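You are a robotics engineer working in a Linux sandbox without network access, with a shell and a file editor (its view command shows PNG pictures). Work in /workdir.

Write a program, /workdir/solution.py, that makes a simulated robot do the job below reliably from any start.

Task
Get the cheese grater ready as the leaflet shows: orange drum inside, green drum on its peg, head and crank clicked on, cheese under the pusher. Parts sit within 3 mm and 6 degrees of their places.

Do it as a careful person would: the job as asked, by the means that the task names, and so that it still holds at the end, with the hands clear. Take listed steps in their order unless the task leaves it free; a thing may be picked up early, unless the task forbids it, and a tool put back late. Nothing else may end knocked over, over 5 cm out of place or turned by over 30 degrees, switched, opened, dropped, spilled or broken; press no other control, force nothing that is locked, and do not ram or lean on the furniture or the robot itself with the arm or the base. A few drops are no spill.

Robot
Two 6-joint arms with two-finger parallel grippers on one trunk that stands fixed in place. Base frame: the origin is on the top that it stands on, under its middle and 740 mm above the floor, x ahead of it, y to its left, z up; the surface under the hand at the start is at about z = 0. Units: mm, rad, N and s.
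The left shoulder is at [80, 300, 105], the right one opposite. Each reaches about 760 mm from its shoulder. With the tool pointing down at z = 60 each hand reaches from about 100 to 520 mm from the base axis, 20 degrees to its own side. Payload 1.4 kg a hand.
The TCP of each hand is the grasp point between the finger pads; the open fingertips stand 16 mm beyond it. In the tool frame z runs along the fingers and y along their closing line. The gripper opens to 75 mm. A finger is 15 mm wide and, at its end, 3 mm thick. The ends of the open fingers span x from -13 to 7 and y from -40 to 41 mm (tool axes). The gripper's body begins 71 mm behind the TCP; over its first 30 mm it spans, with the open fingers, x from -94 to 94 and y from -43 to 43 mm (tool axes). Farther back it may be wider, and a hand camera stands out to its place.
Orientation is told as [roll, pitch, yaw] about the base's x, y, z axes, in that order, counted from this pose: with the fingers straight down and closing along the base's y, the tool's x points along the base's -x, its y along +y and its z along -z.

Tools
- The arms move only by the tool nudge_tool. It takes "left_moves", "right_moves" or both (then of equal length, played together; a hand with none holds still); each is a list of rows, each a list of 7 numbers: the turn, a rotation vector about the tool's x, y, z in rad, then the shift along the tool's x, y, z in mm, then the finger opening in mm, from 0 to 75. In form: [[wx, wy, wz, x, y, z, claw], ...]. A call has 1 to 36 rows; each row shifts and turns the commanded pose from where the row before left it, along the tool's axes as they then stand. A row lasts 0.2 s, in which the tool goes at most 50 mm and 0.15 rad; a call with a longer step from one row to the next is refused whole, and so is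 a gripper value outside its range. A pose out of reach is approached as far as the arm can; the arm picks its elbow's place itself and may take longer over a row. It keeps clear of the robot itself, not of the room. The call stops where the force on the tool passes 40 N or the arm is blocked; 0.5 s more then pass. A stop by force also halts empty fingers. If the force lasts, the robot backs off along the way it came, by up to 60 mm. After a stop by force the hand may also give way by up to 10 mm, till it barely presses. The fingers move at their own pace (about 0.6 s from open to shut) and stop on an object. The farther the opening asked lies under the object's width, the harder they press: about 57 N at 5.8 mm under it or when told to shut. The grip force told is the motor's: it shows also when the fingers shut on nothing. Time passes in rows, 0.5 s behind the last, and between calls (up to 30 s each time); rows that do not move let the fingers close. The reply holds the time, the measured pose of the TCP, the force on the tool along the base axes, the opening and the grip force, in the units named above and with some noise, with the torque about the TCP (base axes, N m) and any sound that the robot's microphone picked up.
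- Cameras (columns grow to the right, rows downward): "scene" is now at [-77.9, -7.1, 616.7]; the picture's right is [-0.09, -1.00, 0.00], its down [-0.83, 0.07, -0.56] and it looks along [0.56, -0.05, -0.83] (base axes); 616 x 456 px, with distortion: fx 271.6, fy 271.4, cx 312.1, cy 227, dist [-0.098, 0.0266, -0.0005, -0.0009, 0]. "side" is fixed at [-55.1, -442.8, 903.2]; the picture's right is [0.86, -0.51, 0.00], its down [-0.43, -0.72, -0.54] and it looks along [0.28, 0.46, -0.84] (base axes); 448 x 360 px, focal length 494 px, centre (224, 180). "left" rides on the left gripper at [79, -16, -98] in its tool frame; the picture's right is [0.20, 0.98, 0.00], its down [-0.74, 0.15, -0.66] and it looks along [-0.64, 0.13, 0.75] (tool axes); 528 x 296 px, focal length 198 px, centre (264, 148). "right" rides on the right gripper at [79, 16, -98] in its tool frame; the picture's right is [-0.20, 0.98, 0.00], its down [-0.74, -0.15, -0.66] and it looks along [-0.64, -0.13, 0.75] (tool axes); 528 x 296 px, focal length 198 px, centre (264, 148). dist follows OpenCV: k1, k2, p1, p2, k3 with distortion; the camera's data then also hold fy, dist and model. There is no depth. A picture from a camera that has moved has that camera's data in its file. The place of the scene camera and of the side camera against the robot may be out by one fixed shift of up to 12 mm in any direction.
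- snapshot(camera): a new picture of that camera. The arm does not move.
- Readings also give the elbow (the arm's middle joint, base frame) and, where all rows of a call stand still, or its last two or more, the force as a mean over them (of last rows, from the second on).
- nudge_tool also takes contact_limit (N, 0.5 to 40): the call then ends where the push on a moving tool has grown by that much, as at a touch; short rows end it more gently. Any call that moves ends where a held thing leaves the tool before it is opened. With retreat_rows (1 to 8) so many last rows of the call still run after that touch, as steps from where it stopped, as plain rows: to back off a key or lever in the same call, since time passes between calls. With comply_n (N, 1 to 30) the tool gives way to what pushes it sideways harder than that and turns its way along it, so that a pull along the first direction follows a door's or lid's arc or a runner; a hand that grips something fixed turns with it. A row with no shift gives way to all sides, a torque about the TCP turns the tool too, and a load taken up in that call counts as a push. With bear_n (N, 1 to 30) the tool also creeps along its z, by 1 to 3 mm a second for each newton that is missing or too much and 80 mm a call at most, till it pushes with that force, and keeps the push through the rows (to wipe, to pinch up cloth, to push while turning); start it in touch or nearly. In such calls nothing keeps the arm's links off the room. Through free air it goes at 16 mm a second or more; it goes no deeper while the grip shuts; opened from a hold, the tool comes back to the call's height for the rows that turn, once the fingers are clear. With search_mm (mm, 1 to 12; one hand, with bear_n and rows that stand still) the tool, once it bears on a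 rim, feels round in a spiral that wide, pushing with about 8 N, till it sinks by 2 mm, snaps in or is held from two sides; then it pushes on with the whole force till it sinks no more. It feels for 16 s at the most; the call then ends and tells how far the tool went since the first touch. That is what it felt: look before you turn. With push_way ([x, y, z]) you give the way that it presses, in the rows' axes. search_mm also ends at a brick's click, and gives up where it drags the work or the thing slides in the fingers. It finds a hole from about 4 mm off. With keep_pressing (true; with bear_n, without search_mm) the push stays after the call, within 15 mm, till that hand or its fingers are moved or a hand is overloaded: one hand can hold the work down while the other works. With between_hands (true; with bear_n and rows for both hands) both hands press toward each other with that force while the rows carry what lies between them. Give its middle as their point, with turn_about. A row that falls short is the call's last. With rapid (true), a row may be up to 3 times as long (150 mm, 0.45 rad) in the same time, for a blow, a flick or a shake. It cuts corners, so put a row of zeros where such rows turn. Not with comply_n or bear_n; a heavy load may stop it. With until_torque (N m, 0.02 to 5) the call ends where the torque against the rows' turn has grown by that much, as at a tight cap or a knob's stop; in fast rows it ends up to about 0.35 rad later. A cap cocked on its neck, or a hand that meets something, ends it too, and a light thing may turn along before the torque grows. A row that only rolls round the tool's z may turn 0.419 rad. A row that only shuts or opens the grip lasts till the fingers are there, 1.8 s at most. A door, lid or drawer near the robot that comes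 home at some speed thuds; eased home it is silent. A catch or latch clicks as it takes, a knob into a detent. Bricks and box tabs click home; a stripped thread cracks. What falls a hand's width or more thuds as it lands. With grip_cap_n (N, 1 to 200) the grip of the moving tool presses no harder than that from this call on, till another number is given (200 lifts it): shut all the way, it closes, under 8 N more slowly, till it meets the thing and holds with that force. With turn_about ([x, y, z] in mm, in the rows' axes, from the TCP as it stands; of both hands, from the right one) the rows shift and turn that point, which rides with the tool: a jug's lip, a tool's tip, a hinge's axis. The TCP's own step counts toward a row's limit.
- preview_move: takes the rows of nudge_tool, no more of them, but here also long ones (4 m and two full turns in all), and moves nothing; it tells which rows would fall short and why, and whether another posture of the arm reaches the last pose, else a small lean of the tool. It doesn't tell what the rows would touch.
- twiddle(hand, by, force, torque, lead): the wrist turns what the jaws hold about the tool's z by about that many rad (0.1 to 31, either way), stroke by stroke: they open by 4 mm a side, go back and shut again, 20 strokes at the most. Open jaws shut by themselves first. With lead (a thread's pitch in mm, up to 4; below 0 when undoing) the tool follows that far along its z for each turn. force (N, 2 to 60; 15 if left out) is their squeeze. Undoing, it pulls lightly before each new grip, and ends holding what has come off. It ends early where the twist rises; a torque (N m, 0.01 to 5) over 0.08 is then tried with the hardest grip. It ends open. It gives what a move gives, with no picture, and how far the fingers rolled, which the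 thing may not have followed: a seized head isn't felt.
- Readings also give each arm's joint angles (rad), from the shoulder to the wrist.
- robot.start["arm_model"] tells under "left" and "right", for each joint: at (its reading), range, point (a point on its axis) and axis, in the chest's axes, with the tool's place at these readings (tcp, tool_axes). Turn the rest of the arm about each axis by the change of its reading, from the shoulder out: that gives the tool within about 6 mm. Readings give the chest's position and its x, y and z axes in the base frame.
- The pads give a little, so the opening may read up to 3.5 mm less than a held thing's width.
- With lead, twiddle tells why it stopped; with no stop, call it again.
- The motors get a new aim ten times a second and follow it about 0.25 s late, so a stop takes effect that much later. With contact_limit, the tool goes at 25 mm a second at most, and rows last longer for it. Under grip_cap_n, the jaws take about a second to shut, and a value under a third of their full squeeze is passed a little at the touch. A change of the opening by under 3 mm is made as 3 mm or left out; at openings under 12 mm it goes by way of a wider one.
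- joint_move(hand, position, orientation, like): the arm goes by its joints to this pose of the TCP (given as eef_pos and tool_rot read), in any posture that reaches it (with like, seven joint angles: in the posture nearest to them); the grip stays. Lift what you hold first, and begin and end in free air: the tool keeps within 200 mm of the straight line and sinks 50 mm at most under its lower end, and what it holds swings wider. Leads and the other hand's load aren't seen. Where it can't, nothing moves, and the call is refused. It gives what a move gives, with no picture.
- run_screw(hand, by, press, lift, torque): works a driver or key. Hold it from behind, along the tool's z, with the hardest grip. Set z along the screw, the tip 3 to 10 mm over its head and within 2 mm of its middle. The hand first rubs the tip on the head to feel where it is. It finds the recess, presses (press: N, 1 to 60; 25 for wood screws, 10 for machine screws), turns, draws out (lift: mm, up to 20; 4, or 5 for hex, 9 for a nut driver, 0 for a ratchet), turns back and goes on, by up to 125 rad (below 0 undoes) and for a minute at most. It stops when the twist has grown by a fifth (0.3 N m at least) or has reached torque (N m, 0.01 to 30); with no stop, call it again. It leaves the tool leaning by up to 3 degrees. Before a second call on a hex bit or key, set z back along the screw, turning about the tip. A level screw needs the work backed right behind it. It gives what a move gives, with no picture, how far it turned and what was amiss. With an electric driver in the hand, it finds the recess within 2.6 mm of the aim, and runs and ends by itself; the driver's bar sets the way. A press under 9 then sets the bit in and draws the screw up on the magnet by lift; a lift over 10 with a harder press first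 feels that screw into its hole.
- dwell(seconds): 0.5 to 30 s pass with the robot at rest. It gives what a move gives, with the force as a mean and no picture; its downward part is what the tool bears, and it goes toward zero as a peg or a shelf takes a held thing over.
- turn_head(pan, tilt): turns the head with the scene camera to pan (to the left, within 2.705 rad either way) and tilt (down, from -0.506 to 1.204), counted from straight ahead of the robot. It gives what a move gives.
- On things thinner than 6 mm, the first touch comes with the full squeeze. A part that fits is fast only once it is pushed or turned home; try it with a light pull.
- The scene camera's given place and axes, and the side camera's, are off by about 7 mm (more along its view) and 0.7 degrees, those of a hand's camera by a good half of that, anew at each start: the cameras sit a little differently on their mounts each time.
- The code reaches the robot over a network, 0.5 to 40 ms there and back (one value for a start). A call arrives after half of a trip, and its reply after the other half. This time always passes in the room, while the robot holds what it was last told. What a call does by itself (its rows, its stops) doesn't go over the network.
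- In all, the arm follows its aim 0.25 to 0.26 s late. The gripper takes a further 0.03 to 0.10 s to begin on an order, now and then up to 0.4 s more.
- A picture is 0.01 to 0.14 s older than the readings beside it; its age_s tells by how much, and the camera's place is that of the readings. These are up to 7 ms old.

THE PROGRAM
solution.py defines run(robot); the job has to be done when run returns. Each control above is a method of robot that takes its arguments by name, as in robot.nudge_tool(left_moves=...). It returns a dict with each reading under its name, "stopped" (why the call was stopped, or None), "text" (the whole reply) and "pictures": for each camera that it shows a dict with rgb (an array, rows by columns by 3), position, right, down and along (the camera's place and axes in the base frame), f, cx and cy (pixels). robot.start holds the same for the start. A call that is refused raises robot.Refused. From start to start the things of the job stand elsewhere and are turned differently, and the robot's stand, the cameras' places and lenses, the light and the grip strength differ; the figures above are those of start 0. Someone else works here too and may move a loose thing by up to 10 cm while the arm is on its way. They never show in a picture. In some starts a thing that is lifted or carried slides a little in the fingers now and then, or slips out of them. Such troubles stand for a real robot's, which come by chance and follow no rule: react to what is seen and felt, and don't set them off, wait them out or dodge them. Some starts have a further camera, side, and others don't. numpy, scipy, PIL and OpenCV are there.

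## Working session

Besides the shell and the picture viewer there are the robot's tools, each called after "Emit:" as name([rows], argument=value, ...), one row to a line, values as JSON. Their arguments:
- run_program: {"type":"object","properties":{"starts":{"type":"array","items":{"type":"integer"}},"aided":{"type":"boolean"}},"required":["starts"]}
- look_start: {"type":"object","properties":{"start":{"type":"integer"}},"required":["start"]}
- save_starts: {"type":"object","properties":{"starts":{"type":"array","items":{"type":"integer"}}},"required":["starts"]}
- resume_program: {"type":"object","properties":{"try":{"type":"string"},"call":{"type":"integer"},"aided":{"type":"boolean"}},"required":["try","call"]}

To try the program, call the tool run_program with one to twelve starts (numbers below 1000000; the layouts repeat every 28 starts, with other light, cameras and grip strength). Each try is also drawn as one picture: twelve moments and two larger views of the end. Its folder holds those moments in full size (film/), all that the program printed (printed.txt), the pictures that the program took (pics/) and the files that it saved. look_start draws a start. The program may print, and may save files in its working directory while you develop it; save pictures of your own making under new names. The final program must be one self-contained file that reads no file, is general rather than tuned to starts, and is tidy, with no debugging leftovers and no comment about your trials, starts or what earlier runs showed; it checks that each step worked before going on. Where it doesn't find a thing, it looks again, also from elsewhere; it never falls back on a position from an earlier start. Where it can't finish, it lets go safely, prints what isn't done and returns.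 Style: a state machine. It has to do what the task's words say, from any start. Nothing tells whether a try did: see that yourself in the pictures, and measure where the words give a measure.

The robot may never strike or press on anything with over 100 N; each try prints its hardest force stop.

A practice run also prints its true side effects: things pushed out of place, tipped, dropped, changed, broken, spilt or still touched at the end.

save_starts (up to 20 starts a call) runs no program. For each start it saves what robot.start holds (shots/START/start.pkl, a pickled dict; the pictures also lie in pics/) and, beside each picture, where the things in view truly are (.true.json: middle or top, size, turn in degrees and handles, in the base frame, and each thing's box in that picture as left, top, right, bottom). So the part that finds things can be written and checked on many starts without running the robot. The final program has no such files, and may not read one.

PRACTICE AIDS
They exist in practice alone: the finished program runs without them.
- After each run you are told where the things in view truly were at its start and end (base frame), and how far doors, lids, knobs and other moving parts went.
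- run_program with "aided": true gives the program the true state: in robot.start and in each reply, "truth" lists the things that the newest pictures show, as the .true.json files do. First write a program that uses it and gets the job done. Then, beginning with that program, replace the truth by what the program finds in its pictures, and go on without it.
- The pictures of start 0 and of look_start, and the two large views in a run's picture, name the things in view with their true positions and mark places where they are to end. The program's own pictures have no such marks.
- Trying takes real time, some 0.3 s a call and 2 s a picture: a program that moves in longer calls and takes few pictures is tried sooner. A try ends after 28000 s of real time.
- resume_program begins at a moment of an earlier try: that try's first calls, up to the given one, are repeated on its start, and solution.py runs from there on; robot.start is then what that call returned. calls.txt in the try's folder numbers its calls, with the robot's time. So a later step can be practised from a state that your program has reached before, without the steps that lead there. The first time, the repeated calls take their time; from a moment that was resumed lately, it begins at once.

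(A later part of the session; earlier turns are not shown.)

```bash
cd /workdir; cat p/40_pictures.py p/45_world.py
```

```text
# ---------------------------------------------------------------- pictures

# For each colour: the mean and the spread of its red-green and green-blue shares.
HUES = np.array([(.43, .045, .15, .04), (-.13, .24, .08, .09), (.28, .18, .07, .05), (.17, .24, .05, .06),
                 (.03, .04, .035, .035), (.07, .08, .06, .05), (.085, .09, .04, .035), (.08, .09, .04, .035),
                 (.03, .04, .035, .035), (.02, .01, .05, .04)], np.float32)
GLARING_YELLOW, GLARING_WHITE = np.array((.06, .19, .045, .035), np.float32), 222


def chroma(rgb):
    return (rgb[..., :2] - rgb[..., 1:]) / (rgb[..., :1] + rgb[..., 1:2] + rgb[..., 2:] + 15)


def likeness(shares, hue):
    gap = (shares - hue[..., :2]) / hue[..., 2:]
    return np.exp(-0.5 * (gap[..., 0] ** 2 + gap[..., 1] ** 2))


def balancing_gains(rgb):
    """Gains for a camera's three channels that give the wood in its picture the usual hue."""
    rgb = np.float32(rgb).reshape(-1, 3)
    wood = rgb[(likeness(chroma(rgb), HUES[WOOD]) > 0.35) & (rgb.sum(1) > 150)]
    if len(wood) < len(rgb) / 20:
        return np.ones(3, np.float32)
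    return np.float32((0.427, 0.334, 0.239) / np.median(wood / wood.sum(1, keepdims=True), axis=0))


def camera_pose(data):
    T = shift(data["position"])
    T[:3, :3] = Rotation.from_matrix(np.column_stack([data["right"], data["down"], data["along"]])).as_matrix()
    return T


class Picture:
    """An undistorted, colour-balanced picture, with the camera's pose as read and the arms' postures at the time."""

    def __init__(self, camera, data, gains, postures):
        self.camera, self.postures, self.f = camera, postures, data["f"]
        self.centre = np.array([data["cx"], data["cy"]]) - 0.5
        self.lens = np.array([[self.f, 0, self.centre[0]], [0, self.f, self.centre[1]], [0, 0, 1]])
        self.rgb = np.float32(data["rgb"]) * gains
        if "dist" in data:
            bent = self.lens + np.diag([0, data["fy"] - self.f, 0])
            self.rgb = cv2.undistort(self.rgb, bent, np.array(data["dist"], float), None, self.lens)
        self.size = np.array(self.rgb.shape[1::-1])
        self.given, self.robot_depth, self.marked_from = camera_pose(data), None, SAME

    def pixels(self, points):
        return points[..., :2] / np.maximum(points[..., 2:], 1) * self.f + self.centre

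    def paint(self, canvas, mesh, T, value, faces=True):
        """Fills the silhouette of a mesh whose pose in the camera's frame is T."""
        corners = apply(T, mesh.vertices)[mesh.faces[mesh.facing(inv(T)[:3, 3]) & faces]]
        for triangle in np.int32(self.pixels(corners[corners[..., 2].max(1) > 10]).round()):
            cv2.fillConvexPoly(canvas, triangle, value)

    def mark_robot(self, balls, radii, tool):
        """Notes for each pixel the depth from which the robot blocks the view; all is given in the camera's frame."""
        depth = np.full(self.rgb.shape[:2], 1e4, np.float32)
        across = unit(cross(balls, Y))
        rims = circle(1, 0, 12)[:, :2] @ np.stack([across, cross(across, unit(balls))], 1) * radii[:, None, None]
        rims = np.int32(self.pixels(balls[:, None] + rims))
        for k in np.argsort(-balls[:, 2]):
            if balls[k, 2] > radii[k] / 2:
                cv2.fillConvexPoly(depth, rims[k], balls[k, 2])
        if self.camera in HANDS:
            self.paint(depth, gripper_mesh(self.postures[self.camera].width), tool, 140)
        self.robot_depth = cv2.erode(depth, np.ones((7, 7)))

    def shows(self, pixels, depth):
        u, v = np.clip(pixels.round(), 0, self.size - 1).astype(int).T
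        return (depth > 10) & (pixels > 2).all(1) & (pixels < self.size - 3).all(1) & (depth < self.robot_depth[v, u])

    def colours_at(self, pixels):
        return cv2.remap(self.rgb, np.float32(pixels), None, cv2.INTER_LINEAR, borderMode=cv2.BORDER_REPLICATE)

    def colour_map(self, colour):
        """How much each pixel speaks for a colour. White and the board are told by their brightness too, and the
        leaflet by there being no wood to see where it stands."""
        shares, light = chroma(self.rgb), self.rgb.sum(-1)
        alike, wood = likeness(shares, HUES[colour]), likeness(shares, HUES[WOOD]) > 0.55
        if colour == YELLOW:
            alike = np.maximum(alike, likeness(shares, GLARING_YELLOW) * (light > 480))
        elif colour == WHITE:
            alike = np.maximum(alike, self.rgb.min(-1) > GLARING_WHITE)
        light /= np.percentile(np.r_[light[wood], 300], 90)
        special = {WHITE: np.clip(2 * alike ** 2 * np.clip(light / 0.3 - 1, 0, 1) - 0.2, 0, 1), WOOD: wood,
                   BEECH: wood * np.clip((light - 0.75) / 0.4, -1, 1), PAPER: np.where(wood, -2, alike)}
        return np.float32(special.get(colour, np.clip(2 * alike - 0.2, 0, 1)))

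    def find_edges(self, pixels, normals, colours, outline, reach):
        """How far along each outward normal the likeliest edge of that colour lies, and how clear it is (0 to 1)."""
        steps = np.arange(-reach - 3, reach + 4)
        line = pixels[:, None] + normals[:, None] * steps[:, None]
        profile = sum(self.colours_at(line + aside * normals[:, None, ::-1] * (1, -1)) for aside in (-1, 0, 1)) / 3
        shares, light = chroma(profile), np.log(profile.sum(-1) + 30)
        contrast = np.hypot(light[:, 4:-2] - light[:, 2:-4], 4 * norm(shares[:, 4:-2] - shares[:, 2:-4]))
        slope = norm(profile[:, 2:] - profile[:, :-2])
        alike = likeness(shares, HUES[colours, None])
        merit = contrast / (contrast + 0.25) * (slope[:, 2:-2] >= slope[:, 1:-3]) * (slope[:, 2:-2] > slope[:, 3:-1])
        merit *= (0.1 + np.sqrt(alike[:, 1:-5])) * np.where(outline[:, None], 1.2 - 0.7 * alike[:, 5:-1], 1)
        i, k = np.arange(len(pixels)), (merit * np.exp(-(steps[3:-3] / reach) ** 2)).argmax(1)
        a, b, c = slope[i, k + 1], slope[i, k + 2], slope[i, k + 3]
        offset = steps[k + 3] + np.clip((a - c) / (2 * (a - 2 * b + c) - 1e-6), -0.5, 0.5)
        return offset, np.clip(2 * merit[i, k] - 0.1, 0, 1) * (contrast[i, k] > 0.08)


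# ---------------------------------------------------------------- the estimate of where everything is

# What is unknown of each arm, six numbers apiece, with their spreads: the joints' zero points, their sag under torque,
# their play, what changes from posture to posture, and the poses of the arm's base and of its camera's mount.
ARM_ERRORS = {"zero": np.array([0.3, 0.3, 0.3, 2.6, 0.9, 2.4]) * DEG,
              "sag": np.array([0.02, 0.04, 0.04, 0.3, 0.3, 0.2]) * DEG,
              "play": np.full(6, 0.08 * DEG),
              "drift": np.array([0.08, 0.08, 0.08, 0.2, 0.2, 0.2]) * DEG,
              "base": np.array([0.25 * DEG, 0.3 * DEG, 0.1 * DEG, 10, 3.5, 2]),
              "mount": np.array([0.3 * DEG, 0.3 * DEG, 0.3 * DEG, 2.1, 2.1, 3.8])}
USUAL_ERRORS = {"sag": np.array([0, 0, 0, 0.2, 0.2, 0.2]) * DEG, "play": 0.13 * DEG,
                "base": (0, -0.85 * DEG, 0, 0, 0, 0)}
FIXED_CAMERA_ERRORS = np.array([0.6 * DEG, 0.6 * DEG, 0.6 * DEG, 7, 7, 9])
EDGE_BIAS, SIZE_BIAS = spread(0.25 * DEG, 0.15), 0.8
CREEP, PLAY, JOLT = spread(0.1 * DEG, 0.1), spread(1.5 * DEG, 1.2), spread(4 * DEG, 4)
SLIP, SLIDE = np.array([0, 1.5 * DEG, 0, 1, 0, 1]), np.array([0.6 * DEG, 0.6 * DEG, 4 * DEG, 4, 4, 1.5])
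SURE_FIT, GOOD_FIT, FAIR_FIT, POOR_FIT = 0.78, 0.68, 0.5, 0.38

Score = namedtuple("Score", "count share")
Thing = namedtuple("Thing", "mesh pose motion")
Match = namedtuple("Match", "weight pull count clear")


class World:
    """A Kalman filter over the errors of arms and cameras and over the parts' poses, fed with edges seen in pictures.

    A part's pose is kept against its parent: a hand, another part, or None for the table. A `motion` tells how a frame
    moves with each of the filter's numbers.
    """

    def __init__(self, fixed_cameras):
        spreads = {(hand, kind): value for hand in HANDS for kind, value in ARM_ERRORS.items()}
        spreads.update({camera: FIXED_CAMERA_ERRORS for camera in fixed_cameras})
        spreads.update({name: np.zeros(6) for name in SHAPES})
        self.slots = {key: slice(6 * k, 6 * k + 6) for k, key in enumerate(spreads)}
        self.covariance = np.diag(np.concatenate(list(spreads.values())) ** 2)
        self.errors = np.zeros(len(self.covariance))
        for hand in HANDS:
            for kind, value in USUAL_ERRORS.items():
                self.errors[self.slots[hand, kind]] = value
        self.accepted = self.errors.copy()
        self.local, self.lost, self.parent, self.postures, self.walls = {}, {}, {}, {}, np.full(2, np.inf)

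    def error(self, *key):
        return self.errors[self.slots[key if len(key) > 1 else key[0]]]

    def motion(self, rows):
        motion = np.zeros((len(self.errors), 6))
        for key, value in rows.items():
            motion[self.slots[key]] = value
        return motion

    def base(self, hand):
        """What takes an arm's nominal frames to the true ones."""
        return about(BASE[hand][:3, 3], from_step(self.error(hand, "base")))

    def joint_errors(self, hand, posture):
        """How far the joints stand from their readings, and the share of each kind of error in that."""
        shares = {"zero": np.ones(6), "drift": np.ones(6), "sag": posture.torque,
                  "play": np.clip(posture.torque / 0.1 - posture.way, -1, 1)}
        return sum(share * self.error(hand, kind) for kind, share in shares.items()), shares

    def frame(self, key, postures):
        """Pose and motion of a hand's tool or of a part."""
        if key is None:
            return SAME, self.motion({})
        if key in HANDS:
            off, shares = self.joint_errors(key, postures[key])
            q = postures[key].q + off
            axes = joint_twists(key, q)
            rows = {(key, kind): share[:, None] * axes for kind, share in shares.items()}
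            return self.base(key) @ forward(key, q), self.motion({(key, "base"): twists(BASE[key]), **rows})
        above, motion = self.frame(self.parent[key], postures)
        centre = SHAPES[key].mesh.centre
        T = above @ self.local[key] @ about(centre, from_step(self.error(key)))
        return T, motion + self.motion({key: twists(T @ shift(centre))})

    def pose(self, key):
        return self.frame(key, self.postures)[0]

    def carrier(self, name):
        """The hand that carries a part, if any."""
        return self.carrier(self.parent[name]) if name in self.local else name

    def camera(self, picture):
        if picture.camera in HANDS:
            tool, motion = self.frame(picture.camera, picture.postures)
            key, mount = (picture.camera, "mount"), tool @ CAMERA[picture.camera]
        else:
            key, mount, motion = picture.camera, picture.given, 0
        return mount @ from_step(self.error(key)), motion + self.motion({key: twists(mount)})

    def family(self, name):
        """A part and all that sit on it."""
        return [name] + [each for child in self.parent if self.parent[child] == name for each in self.family(child)]

    def put(self, name, T, doubt):
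        """Sets a part, with what sat on it, on the table anew, forgetting all that was known of its pose."""
        slot = self.slots[name]
        self.local.update({each: self.lost.pop(each) for each in self.family(name) if each in self.lost})
        self.local[name], self.parent[name] = T, None
        self.errors[slot] = self.accepted[slot] = self.covariance[slot] = self.covariance[:, slot] = 0
        self.loosen(name, doubt)

    def forget(self, name):
        """Takes a part and what sits on it out of the world, noting where it was."""
        if name in self.local:
            self.attach(name, None)
            self.lost.update({each: self.local.pop(each) for each in self.family(name)})

    def loosen(self, key, doubt, axes=None):
        """Adds doubt to six of the numbers. That of a part may be given along other axes than its own."""
        ways = np.diag(doubt)
        if axes is not None:
            ways = ways @ twists(axes) @ inv(twists(self.pose(key) @ shift(SHAPES[key].mesh.centre)))
        self.covariance[self.slots[key], self.slots[key]] += ways.T @ ways

    def shake(self, name, doubt, slip):
        """Allows for a part having moved and, if it is held, having slid and swivelled between the fingers."""
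        self.loosen(name, doubt)
        if self.parent[name] in HANDS:
            self.loosen(name, slip * SLIP, self.pose(self.parent[name]))

    def jolt(self, name):
        """Allows for a part having been knocked. One that lies on the table by itself then slides along it."""
        if self.parent[name] or name in self.parent.values():
            self.shake(name, JOLT, 4)
        else:
            self.loosen(name, SLIDE, shift(apply(self.pose(name), SHAPES[name].mesh.centre)))
        if self.carrier(name):
            self.loosen((self.carrier(name), "drift"), 3 * ARM_ERRORS["drift"])

    def attach(self, name, parent):
        """Leaves a part where it is, but from now on it moves with another parent."""
        T, motion = self.frame(name, self.postures)
        above, carried = self.frame(parent, self.postures)
        slot, change = self.slots[name], np.eye(len(self.errors))
        change[slot] = ((motion - carried) @ inv(motion[slot])).T
        self.local[name], self.parent[name] = inv(above) @ T, parent
        self.errors[slot] = self.accepted[slot] = 0
        self.covariance = change @ self.covariance @ change.T

    def guide(self, name):
        """Takes in that a part which has slid well into its seat is held in line by it, but for some play."""
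        seat = SEATS[name]
        (T, motion), (host, carried) = self.frame(name, self.postures), self.frame(seat.host, self.postures)
        tip = SHAPES[name].twin_near(T, host @ seat.pose) @ shift(seat.tip)
        off, across = to_step(inv(host @ seat.pose @ shift(seat.tip)) @ tip), [0, 1, 3, 4]
        if seat.push and abs(off[5]) < seat.depth - 8 and norm(off[:2]) < 0.25 and norm(off[3:5]) < 12:
            slopes = ((motion - carried) @ inv(twists(tip)))[:, across]
            gain = self.covariance @ slopes @ inv(slopes.T @ self.covariance @ slopes + np.diag(PLAY[across] ** 2))
            self.accepted = self.errors - gain @ off[across]
            self.errors, self.covariance = self.accepted.copy(), self.covariance - gain @ slopes.T @ self.covariance

    def follow(self, postures):
        """Takes note that the arms have moved."""
        for hand, old in self.postures.items():
            slot, kept = self.slots[hand, "drift"], math.exp(-norm(postures[hand].q - old.q) / 0.4)
            self.errors[slot] = self.accepted[slot] = self.errors[slot] * kept
            self.covariance[slot] *= kept
            self.covariance[:, slot] *= kept
            self.loosen((hand, "drift"), ARM_ERRORS["drift"] * math.sqrt(1 - kept ** 2))
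            self.loosen((hand, "drift"), ARM_ERRORS["sag"] * (postures[hand].torque - old.torque) * kept)
        self.postures = postures

    def mark_robot(self, picture):
        """Has a picture note where the robot blocks its view, unless that is still up to date."""
        to_camera, balls, radii = inv(self.camera(picture)[0]), [], []
        if norm(to_step(to_camera @ picture.marked_from) / spread(0.005, 2)) < 1:
            return
        picture.marked_from = inv(to_camera)
        for hand, posture in picture.postures.items():
            in_tool = PALM_BALLS[:0] if hand == picture.camera else hand_balls(hand, posture.width)
            centres, sizes = robot_balls(hand, posture.q + self.joint_errors(hand, posture)[0], in_tool)
            balls.append(apply(to_camera @ self.base(hand), centres))
            radii.append(sizes)
        tool = self.frame(picture.camera if picture.camera in HANDS else None, picture.postures)[0]
        picture.mark_robot(np.vstack([*balls, apply(to_camera, TRUNK_BALLS[:, :3])]),
                           np.concatenate([*radii, TRUNK_BALLS[:, 3]]), to_camera @ tool)

    def things(self, picture):
        things = {name: Thing(SHAPES[name].mesh, *self.frame(name, picture.postures)) for name in self.local}
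        things.update({hand: Thing(gripper_mesh(picture.postures[hand].width), *self.frame(hand, picture.postures))
                       for hand in HANDS})
        return things

    def visible_edges(self, picture, names):
        """For each named thing in view, the edge samples that nothing hides."""
        self.mark_robot(picture)
        camera, things, found = self.camera(picture)[0], self.things(picture), {}
        for name in names:
            mesh, T = things[name].mesh, inv(camera) @ things[name].pose
            if apply(T, mesh.centre)[2] < -mesh.radius:
                continue
            points, ways, faces, outline = mesh.edge_samples(inv(T)[:3, 3], (3 if mesh.radius < 200 else 6) / picture.f)
            seen = apply(T, points)
            keep = picture.shows(picture.pixels(seen), seen[:, 2] - (25 if name in HANDS else 0))
            if name in HANDS:
                keep &= outline & (points[:, 2] > -50)
            for other in things.values():
                if keep.any():
                    back = inv(other.pose) @ camera
                    keep[keep] = ~other.mesh.hides(back[:3, 3], apply(back, seen[keep]))
            if keep.sum() >= 8:
                found[name] = points[keep], ways[keep], mesh.colours[faces[keep]], outline[keep]
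        return found

    def match(self, picture, camera, name, edges, narrowing):
        """Looks for a thing's edges near where they should be: what that says of the filter's numbers."""
        points, ways, colours, outline = edges
        pose, motion = self.frame(name, picture.postures)
        middle = points.mean(0)
        motion = (motion - camera[1]) @ inv(twists(pose @ shift(middle)))
        T = inv(camera[0]) @ pose
        seen = apply(T, points)
        pixels, depth = picture.pixels(seen), np.maximum(seen[:, 2:], 10)
        normals = unit(picture.pixels(apply(T, points + 0.1 * ways)) - pixels)[:, ::-1] * (-1, 1)
        slopes = np.c_[normals, -(normals * seen[:, :2] / depth).sum(1)] * picture.f / depth @ T[:3, :3]
        slopes = np.c_[cross(points - middle, slopes), slopes]
        unsure = math.sqrt((slopes @ (motion.T @ self.covariance @ motion) * slopes).sum(1).mean() + 0.1)
        reach = max(3, round(min(3 * unsure, 30) * narrowing))
        offsets, clear = picture.find_edges(pixels, normals, colours, outline, reach)
        if name not in HANDS:
            clear *= picture.shows(pixels + normals * offsets[:, None], depth[:, 0])
        scale = reach / 4
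        weights = clear / (scale ** 2 + offsets ** 2) / 4
        weight = slopes.T @ (slopes * weights[:, None])
        ranging = np.r_[0, 0, 0, seen.mean(0) @ T[:3, :3]] * SIZE_BIAS / norm(pixels.std(0))
        bias = np.diag(EDGE_BIAS * max(1, depth.mean() / 130)) ** 2 + np.outer(ranging, ranging)
        trust = motion @ inv(np.eye(6) + weight @ bias)
        return Match(trust @ weight @ motion.T, trust @ (slopes.T @ (weights * offsets)), len(points),
                     (np.minimum(2 * clear, 1) * (abs(offsets) < 1.3)).sum())

    def fit(self, pictures, names, rounds=7, first=1.0):
        """Moves the estimate till the named things' edges lie on those in the pictures.

        Returns the weight of that evidence, and for each thing its count of edge samples and the share that was found.
        """
        for k in range(rounds):
            if k % 3 == 0:
                views = [self.visible_edges(picture, names) for picture in pictures]
            weight, pull, tally = np.zeros_like(self.covariance), 0, {name: np.zeros(2) for name in names}
            for picture, view in zip(pictures, views):
                camera = self.camera(picture)
                for name, edges in view.items():
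                    match = self.match(picture, camera, name, edges, first * (0.1 / first) ** (k / (rounds - 2)))
                    weight, pull = weight + match.weight, pull + match.pull
                    tally[name] += match.count, match.clear
            pull = pull + weight @ (self.errors - self.accepted)
            step = self.covariance @ np.linalg.solve(np.eye(len(pull)) + weight @ self.covariance, pull)
            self.errors = self.accepted + step
        return weight, {name: Score(count, clear / (count + 5)) for name, (count, clear) in tally.items()}

    def accept(self, weight):
        """Keeps the last fit."""
        covariance = self.covariance @ inv(np.eye(len(weight)) + weight @ self.covariance)
        self.covariance, self.accepted = (covariance + covariance.T) / 2, self.errors.copy()

    def reject(self):
        self.errors = self.accepted.copy()

    def update(self, pictures, watched):
        """Takes in new pictures, allowing for a jolt to the watched parts and to those that they sit on.

        Returns each thing's count and share of edges.
        """
        names = [*HANDS, *(name for name in self.local if name != "leaflet")]
        watched = [name for name in self.local if set(self.family(name)) & set(watched)]
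        for name in self.local.keys() - SCENERY:
            self.shake(name, CREEP, 0.3)
        trial = deepcopy(self)
        for name in watched:
            trial.jolt(name)
        for name in filter(self.local.__contains__, SEATS):
            if SEATS[name].host in self.local:
                self.guide(name)
                trial.guide(name)
        scores = self.fit(pictures, names)[1]
        for name, score in trial.fit(pictures, names, 9)[1].items() if watched else ():
            if name in watched and score.share > scores[name].share + 0.8 / math.sqrt(score.count + 1):
                self.jolt(name)
                self.errors[self.slots[name]], scores[name] = trial.error(name), score
        self.accept(self.fit(pictures, [name for name in names if scores[name].share > POOR_FIT], 4, first=0.2)[0])
        return scores
```

```bash
cd /workdir; cat p/70_skills.py p/80_job.py
```

```text
# ---------------------------------------------------------------- looking and moving


class Observer(Body):
    """The robot with its picture of the world."""

    def __init__(self, robot):
        super().__init__(robot)
        self.world, self.doubted, self.locked = World(self.fixed_cameras), set(), set()
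        self.world.follow(self.postures())

    def send(self, rows, **options):
        """Moves, and notes whether what the hands hold was heard to click on or to pop off."""
        try:
            super().send(rows, **options)
        finally:
            self.world.follow(self.postures())
            held = {name for name in self.world.local if self.world.parent[name] in HANDS}
            if "snap" in self.heard or "click" in self.heard:
                self.locked |= held
            elif "pop" in self.heard:
                self.locked -= held

    def misses(self, name, score, least):
        """Whether too few of a part's edges were found. One that sits in another part may be hidden by it."""
        return score.share < least and (score.count > 40 or self.world.parent[name] not in SHAPES)

    def look(self, cameras, watched=()):
        """Brings the world up to date. The watched parts have to be seen where they are thought to be."""
        lost = []
        for chosen in (cameras, self.gains):
            pictures = self.pictures(chosen)
            self.world.follow(self.postures())
            for name in watched:
                if name in lost or not (self.world.carrier(name) and in_seat(self.world, name)):
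                    reconsider(self.world, pictures, name, name in lost)
            scores = self.world.update(pictures, watched)
            self.doubted -= {name for name, score in scores.items() if score.share > FAIR_FIT}
            self.doubted |= {name for name, score in scores.items()
                             if name in SEATS and score.count > 40 and score.share < 0.2}
            lost = [name for name in watched if self.misses(name, scores[name], POOR_FIT)]
            if not lost:
                return
        self.doubted.update(lost)
        raise Trouble(f"the {lost[0]} is not where it was")

    def trim(self, hand):
        """After a move through free air: allows for what the joints fell short by."""
        arm = self.arms[hand]
        arm.find_aim()
        arm.trim = np.clip(arm.trim + 0.6 * (arm.goal - arm.q), -0.06, 0.06)

    def travel(self, hand, q, floor=0.0):
        """Takes an arm to a posture by a free way."""
        arm, space = self.arms[hand], Space(self.world, hand)
        space.floor = max(space.floor, floor)
        corners = [arm.q, *space.route(arm.q, q, max(arm.width, arm.claw))]
        arm.find_aim()
        arm.trim = np.zeros(6)
        speed = 0.8 if len(space.load) else 1
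        self.play({hand: np.vstack([paced(hand, leg, speed) for leg in zip(corners, corners[1:])])})
        self.trim(hand)
        arm.adrift = False

    def joints(self, hand, tools):
        q = Space(self.world, hand).joints_leaning(tools)
        if joint_room(q).min() < -0.03:
            raise Trouble(f"a pose is out of the {hand} arm's reach")
        return np.clip(q, JOINT_LOW + 0.015, JOINT_HIGH - 0.015)

    def glide(self, hand, tool, speed=0.35, touch=False):
        """Takes the tool to a pose in a straight line."""
        now = self.world.pose(hand)
        step = to_step(inv(now) @ tool)
        corners = self.joints(hand, np.array([now @ from_step(step * share) for share in np.linspace(0, 1, 6)]))
        self.play({hand: paced(hand, corners, speed)})
        if not touch:
            self.trim(hand)

    def draw(self, hand, offset, speed):
        """Shifts the tool by an offset, or by as much of it as is free and within reach."""
        space, tools = Space(self.world, hand), shift(np.outer(np.linspace(0, 1, 13), offset)) @ self.world.pose(hand)
        q = space.joints_leaning(tools)
        room = space.clearance(q, self.arms[hand].width)
        free = (joint_room(q) > -0.02) & (room > min(0, room[0]) - 3)
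        self.glide(hand, tools[np.cumprod(free[1:]).sum()], speed)

    def park(self, hand):
        if not is_parked(hand, self.arms[hand].q):
            self.travel(hand, PARKED * MIRROR[hand])

    def overview(self, variant):
        """Pictures of the whole table from all cameras; each variant looks from other places."""
        pictures, rng = [], np.random.default_rng(variant)
        for hand in HANDS:
            self.park(hand)
        for hand in HANDS:
            for k, q in enumerate(OVERVIEWS * MIRROR[hand]):
                elsewhere = rng.normal(size=6) * 40 / JOINT_LEVERS if variant else 0
                q = np.clip(q + elsewhere, JOINT_LOW + 0.1, JOINT_HIGH - 0.1)
                if Space(self.world, hand).clearance(q[None], OPEN)[0] > 14:
                    self.arms[hand].claw = 14 if 0 < k < len(OVERVIEWS) - 1 else OPEN
                    with suppress(NoWay):
                        self.travel(hand, q, TALLEST_PART)
                        pictures += self.pictures([hand])
            self.park(hand)
        return pictures + self.pictures(self.fixed_cameras)

    def refresh(self, pictures):
        """Checks all things against an overview and searches it for those that have moved or are missing."""
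        world = self.world
        scores = world.update(pictures, list(world.local.keys() - SCENERY))
        for name in SHAPES:
            if name in world.local.keys() - self.locked - {"leaflet"}:
                if self.misses(name, scores[name], POOR_FIT if world.parent[name] else FAIR_FIT):
                    world.forget(name)
        for name in SHAPES:
            if name not in world.local and not world.parent.get(name) and locate(world, pictures, name):
                world.accept(world.fit(pictures, world.family(name), first=0.3)[0])
                if in_seat(world, name):
                    world.attach(name, SEATS[name].host)
                if name in SEATS:
                    farthest = apply(world.pose(name), SHAPES[name].mesh.vertices)[:, :2].max(0)
                    world.walls = np.maximum(world.walls, farthest + WALL_MARGIN)
        self.doubted = set()


# ---------------------------------------------------------------- handling the parts

LONG_STRIDE, SHORT_STRIDE = 13, 3


class Worker(Observer):
    """The robot with its skills: gripping, carrying, fitting and letting go."""

    def tool_for(self, move, T):
        """The tool's pose that puts the held part at T, with the hand turned about as planned."""
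        held = inv(self.world.pose(move.hand)) @ self.world.pose(move.name)
        return SHAPES[move.name].twin_near(T, move.target @ move.grip.pose @ held) @ inv(held)

    def grip(self, move):
        """Brings the open fingers round a part by eye and shuts them."""
        name, hand, arm, shape = move.name, move.hand, self.arms[move.hand], SHAPES[move.name]

        def aim():
            if np.any(np.array(shape.mismatch(self.world.pose(name), move.source)) > (15, 0.2)):
                raise Trouble(f"the {name} has moved")
            return shape.twin_near(self.world.pose(name), move.source) @ move.grip.pose

        arm.claw = move.grip.opening
        self.travel(hand, self.joints(hand, aim() @ BACK))
        for back, leeway in ((BACK, (6, 3, 10)), (SAME, (2, 1.2, 2))):
            for attempt in range(4):
                if attempt or back is BACK:
                    self.look([hand], [name])
                if (abs(inv(aim() @ back) @ self.world.pose(hand))[:3, 3] < leeway).all():
                    break
                self.glide(hand, aim() @ back)
        if (abs(inv(aim()) @ self.world.pose(hand))[:3, 3] > (6, 4, 6)).any():
            raise Trouble(f"the fingers do not get round the {name}")
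        self.set_claw(hand, 0, shape.squeeze)
        self.world.loosen(name, spread(1.5 * DEG, 1))
        if not -min(5, 0.7 * move.grip.width) < arm.width - move.grip.width < 2.6:
            raise Trouble(f"the fingers missed the {name}")
        self.world.attach(name, hand)

    def carries(self, move):
        return self.world.carrier(move.name) == move.hand and self.arms[move.hand].width > 0.4 * move.grip.width

    def lift(self, move):
        """Takes up the gripped part's weight and raises it, or draws it out of its seat."""
        name, hand, arm = move.name, move.hand, self.arms[move.hand]
        up = Z * max(0, LIFT + move.source[2, 3] - SHAPES[name].twin_near(self.world.pose(name), move.source)[2, 3])
        if in_seat(self.world, name, 15):
            distance = SEATS[name].depth + SEATS[name].lead - standing_out(self.world, name)[1]
            up = way_out(name, place_of(self.world, name)) * distance
        arm.force, arm.force_at = Z * SHAPES[name].weight, apply(self.world.local[name], SHAPES[name].mesh.centre)
        self.draw(hand, up, 0.25)
        self.world.loosen(name, spread(DEG, 0.5) * max(1, SHAPES[name].weight / 2))

    def put_down(self, move):
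        """Lowers the held part, which hangs over its target, till it stands there."""
        for height, speed in ((10, 0.35), (-2.5, 0.12)):
            with suppress(Trouble):
                self.look([move.hand], [move.name])
            self.glide(move.hand, self.tool_for(move, shift(0, 0, height) @ move.target), speed, touch=height < 0)

    def sink(self, hand):
        """Lowers the hand till its load meets what lies below."""
        space, drops = Space(self.world, hand), np.arange(0, 400, 2)
        tools = shift(np.outer(drops, -Z)) @ self.world.pose(hand)
        touching = space.gaps(apply(tools, space.load[:, :3]), 0).min(1) < 0
        self.draw(hand, -Z * drops[touching.argmax()], 0.15)

    def relax(self, hands):
        """Takes the push off the hands and lets them rest where they are."""
        for hand in hands:
            held = [name for name in self.world.local if self.world.carrier(name) == hand]
            self.arms[hand].force = Z * sum(SHAPES[name].weight for name in held)
        with suppress(Stopped):
            self.play({hand: [self.arms[hand].q] for hand in hands})

    def let_go(self, move):
        """Opens the fingers and backs off. Fingers that cannot open are first drawn up from where they are wedged."""
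        name, hand, arm = move.name, move.hand, self.arms[move.hand]
        self.world.attach(name, SEATS[name].host if move.seated and in_seat(self.world, name) else None)
        self.relax([hand])
        for opening in (min(move.grip.width + 4, move.grip.opening), move.grip.opening):
            self.set_claw(hand, opening)
        if self.world.parent[name] and SEATS[name].short:
            self.world.local[name] = SEATS[name].pose
        self.world.loosen(name, spread(2 * DEG, 1.5))
        if arm.width < move.grip.opening - 10:
            self.set_claw(hand, max(arm.width - 1, 0))
            self.draw(hand, 20 * Z, 0.2)
        self.draw(hand, -STAND_OFF * self.world.pose(hand)[:3, 2], 0.4)

    def carry_stand(self, move, track):
        """Carries the stand low along a track, holding it level, and sets it down at its end."""
        self.glide(move.hand, self.tool_for(move, shift(0, 0, STAND_LIFT) @ track[0]), 0.25)
        self.look([move.hand], ["stand"])
        tools = [self.tool_for(move, shift(0, 0, STAND_LIFT) @ T) for T in track]
        corners = self.joints(move.hand, np.array([self.world.pose(move.hand), *tools]))
        self.play({move.hand: paced(move.hand, corners, 0.7)})
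        self.trim(move.hand)
        self.put_down(move)

    def tool_at_seat(self, move, distance):
        place = place_of(self.world, move.name)
        return self.tool_for(move, shift(way_out(move.name, place) * distance) @ place)

    def approach_seat(self, move, watch):
        """Brings the held part before its seat and, if it is to watch, the other hand's camera beside it."""
        seat, hand, other = SEATS[move.name], move.hand, OTHER[move.hand]
        self.travel(hand, self.joints(hand, self.tool_at_seat(move, seat.depth + seat.lead)))
        self.world.shake(move.name, CREEP, 1)
        if watch:
            place, end = place_of(self.world, move.name), self.tool_at_seat(move, seat.short)
            out = way_out(move.name, place)
            mouth = apply(place, seat.tip) + out * (seat.depth + 15)
            own = unit(mouth - (end @ CAMERA[hand])[:3, 3])
            busy = Space(self.world, hand).joints(np.array([end, end @ BACK]))
            view = plan_view(self.world, other, mouth, [out, own - out * (own @ out)], busy)
            if view is not None:
                self.arms[other].claw = OPEN
                with suppress(NoWay):
                    self.travel(other, view)

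    def line_up(self, move):
        """Brings the held part just before the mouth of its seat, by eye."""
        seat = SEATS[move.name]
        for gap in (12, 9, 7, 6, 6):
            self.glide(move.hand, self.tool_at_seat(move, seat.depth + gap), 0.2)
            self.look(HANDS, [move.name, seat.host])
            aside, out = standing_out(self.world, move.name)
            if norm(aside) < seat.slack and out < seat.depth + 11:
                break

    def push(self, move, force, brace):
        """Sets the force with which the held part is pushed toward its seat and a bracing hand pushes back."""
        T, shape, tip = self.world.pose(move.name), SHAPES[move.name], SEATS[move.name].tip
        out = way_out(move.name, place_of(self.world, move.name))
        point = apply(T, tip) + out * (out @ T[:3, :3] @ (shape.mesh.centre - tip))
        forces = {move.hand: Z * shape.weight - out * force, **({brace.hand: out * (force + 1)} if brace else {})}
        for hand, value in forces.items():
            self.arms[hand].force, self.arms[hand].force_at = value, apply(inv(self.world.pose(hand)), point)

    def wiggle(self, move, tool, radius):
        """Circles the held part across its way in, and twists it a little, about a pose of the tool."""
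        tip = apply(self.world.pose(move.name), SEATS[move.name].tip)
        out, t = way_out(move.name, place_of(self.world, move.name)), np.linspace(0, 1, 34)
        steps = np.c_[np.outer(np.sin(17 * t) * 0.7 * DEG, out), apply(aligning(Z, out) @ turn("z", 24 * t), X)]
        steps *= np.interp(t, (0, 0.85, 1), (0, radius, 0))[:, None]
        self.play({move.hand: self.joints(move.hand, np.array([about(tip, from_step(step)) @ tool for step in steps]))})

    def feed(self, move, brace=None):
        """Slides the lined-up part in step by step. Where it sticks, it is wiggled and pushed harder.

        Tells whether it has got home or, if it is to slide home by its own weight, well into its seat.
        """
        name, seat = move.name, SEATS[move.name]
        out, stride, force, stalls = standing_out(self.world, name)[1], LONG_STRIDE, 0, 0
        while stalls < 3:
            entered = out < seat.depth - 4
            goal = max(out - stride, min(out - 1, -2) if seat.push else seat.short)
            tool = self.tool_at_seat(move, goal)
            self.push(move, force, brace)
            with suppress(Stopped):
                self.glide(move.hand, tool, 0.12, touch=True)
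                if stride == SHORT_STRIDE and name not in self.locked:
                    self.wiggle(move, tool, 1.5 if entered else 3 + stalls)
            if not self.carries(move):
                raise Trouble(f"the {name} has slipped out of the fingers")
            self.world.shake(name, CREEP, force / 10)
            self.look(HANDS, [name, seat.host])
            before, (aside, out) = out, standing_out(self.world, name)
            if name in self.locked if name in CLICK_ON else out < seat.short + 1.2 and (seat.push or norm(aside) < 1.2):
                return True
            if norm(aside) > 4.2 * seat.slack:
                return False
            stride = LONG_STRIDE if out < goal + 2 and not force else SHORT_STRIDE
            if stride == LONG_STRIDE and not seat.push:
                self.trim(move.hand)
            if out > before - 1.2:
                most = seat.push if entered else min(seat.push, 4)
                force, stalls = min(most, 1.4 * force + 2.5), stalls + (force >= most)
        given_way = standing_out(self.world, brace.name)[1] if brace else 0
        return out + given_way < (seat.near - 0.5 if seat.push else seat.depth - 7)

    def insert(self, move, brace):
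        """Lines the held part up and feeds it in, anew if need be, till it is home."""
        self.look(HANDS, [move.name, SEATS[move.name].host])
        for _ in range(5):
            if brace and standing_out(self.world, brace.name)[1] > 1.5:
                self.feed(brace)
                self.relax([brace.hand])
            self.line_up(move)
            home = self.feed(move, brace)
            if SEATS[move.name].push:
                self.relax([each.hand for each in (move, brace) if each])
            if home:
                return
        raise Trouble(f"the {move.name} does not go home")


# ---------------------------------------------------------------- the job

MOST_TROUBLES, MOST_MOVES = 14, 45


class Job:
    """The state machine: each state does its work and returns the next state."""

    def __init__(self, robot):
        self.worker = Worker(robot)
        self.move = self.brace = self.track = None
        self.placed, self.shunned = set(), {name: [] for name in SHAPES}
        self.troubles = self.moves = self.searches = 0

    @property
    def world(self):
        return self.worker.world

    def run(self):
        state = self.rise
        while state:
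            try:
                state = state()
            except Trouble as trouble:
                self.troubles += 1
                print(f"{state.__name__}: {trouble}")
                state = self.recover if self.troubles < MOST_TROUBLES + 3 else self.report

    def is_done(self, name):
        """Whether a part has clicked on or is seen to sit in its place."""
        if name in self.worker.locked:
            return True
        if not in_seat(self.world, name) or name in CLICK_ON.keys() - self.placed:
            return False
        aside, out = standing_out(self.world, name)
        angle = SHAPES[name].mismatch(self.world.pose(name), place_of(self.world, name))[1]
        return out < SEATS[name].near and (name == "cheese" or norm(aside) < 4 and angle < 6 * DEG)

    def rise(self):
        """Lifts both hands straight up from between the things, leaning them outward to reach the height."""
        paths = {}
        for hand, arm in self.worker.arms.items():
            T = forward(hand, arm.q)
            axis = unit(cross(T[:3, 3] - BASE[hand][:3, 3], Z))
            tools = [about(T[:3, 3], from_step([*(axis * z / 400), 0, 0, z])) @ T for z in range(0, 121, 30)]
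            paths[hand] = paced(hand, inverse(hand, np.array(tools)))
        self.worker.play(paths)
        return self.survey

    def survey(self):
        """Looks the table over. As long as something is missing, each new look is from other places."""
        pictures = self.worker.overview(self.searches)
        if "stand" in self.world.local:
            self.worker.refresh(pictures)
        else:
            self.worker.world = find_everything(self.worker.fixed_cameras, pictures)
        missing = SHAPES.keys() - self.world.local.keys()
        self.searches = self.searches + 1 if missing else 0
        if missing:
            raise Trouble("not found: " + ", ".join(sorted(missing)))
        return self.choose

    def choose(self):
        """Decides on the next pick and place."""
        todo = [name for name in SEATS if not self.is_done(name)]
        self.move, self.moves = None, self.moves + 1
        if not todo or self.moves > MOST_MOVES or self.troubles >= MOST_TROUBLES:
            return self.finish
        if self.worker.doubted:
            return self.survey
        plan = StandPlan(None, [self.world.pose("stand")], [])
        if "head" in todo and site_cost(self.world, self.world.pose("stand")) > 3:
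            plan = plan_stand(self.world)
        self.move, self.track = plan.move, plan.track
        in_the_way = plan.blockers or list(hemmed_in(self.world, todo, plan.track[-1]))
        if in_the_way:
            self.move = plan_or_make_room(self.world, in_the_way[0], self.shunned, plan.track)
        elif not plan.move:
            self.move = plan_or_make_room(self.world, todo[0], self.shunned)
        return self.take

    def take(self):
        """Grips and lifts the chosen part and checks that it has come along."""
        self.worker.park(OTHER[self.move.hand])
        self.worker.grip(self.move)
        self.worker.lift(self.move)
        self.worker.look([self.move.hand], [self.move.name])
        return self.fit if self.move.seated else self.set_aside

    def set_aside(self):
        """Puts the held part on the table: the stand at its site, others out of the way or ready for a new grip."""
        worker, move = self.worker, self.move
        worker.park(OTHER[move.hand])
        if move.name == "stand":
            worker.carry_stand(move, self.track)
        else:
            worker.travel(move.hand, worker.joints(move.hand, worker.tool_for(move, shift(0, 0, LIFT) @ move.target)))
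            worker.put_down(move)
        return self.release

    def fit(self):
        """Puts the held part into its seat, while the other hand watches or holds against the push."""
        worker, move = self.worker, self.move
        if CLICK_ON.get(move.name):
            self.brace = plan_brace(self.world, CLICK_ON[move.name], OTHER[move.hand])
            worker.grip(self.brace)
        worker.approach_seat(move, watch=not self.brace)
        worker.insert(move, self.brace)
        self.placed.add(move.name)
        return self.release

    def release(self):
        """Lets go and checks that the part has stayed where it was put."""
        worker, move = self.worker, self.move
        worker.let_go(move)
        self.move = None
        if self.brace:
            worker.feed(self.brace)
            worker.let_go(self.brace)
            self.brace = None
        if move.target is not move.source:
            self.shunned[move.name].clear()
        worker.look(HANDS, [move.name])
        return self.choose

    def recover(self):
        """Frees the hands after trouble. A part that is still held goes back to its old place or straight down."""
        worker, move, brace = self.worker, self.move, self.brace
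        worker.relax(HANDS)
        if brace:
            self.brace = None
            worker.let_go(brace)
        if move:
            self.shunned[move.name].append((move.hand, move.grip))
            if worker.carries(move) and not (move.seated and self.is_done(move.name)):
                if move.name in SEATS and move.target is not move.source and move.source[2, 3] < 90:
                    self.move = move._replace(target=move.source, seated=False)
                    worker.lift(move)
                    return self.set_aside
                with suppress(Trouble):
                    worker.sink(move.hand)
            self.move = None
            worker.let_go(move)
        return self.survey if self.troubles < MOST_TROUBLES else self.finish

    def finish(self):
        for hand in HANDS:
            self.worker.park(hand)
        return self.report

    def report(self):
        todo = [name for name in SEATS if not self.is_done(name)]
        print("Not done: " + ", ".join(todo) if todo else "The grater is ready.")
```

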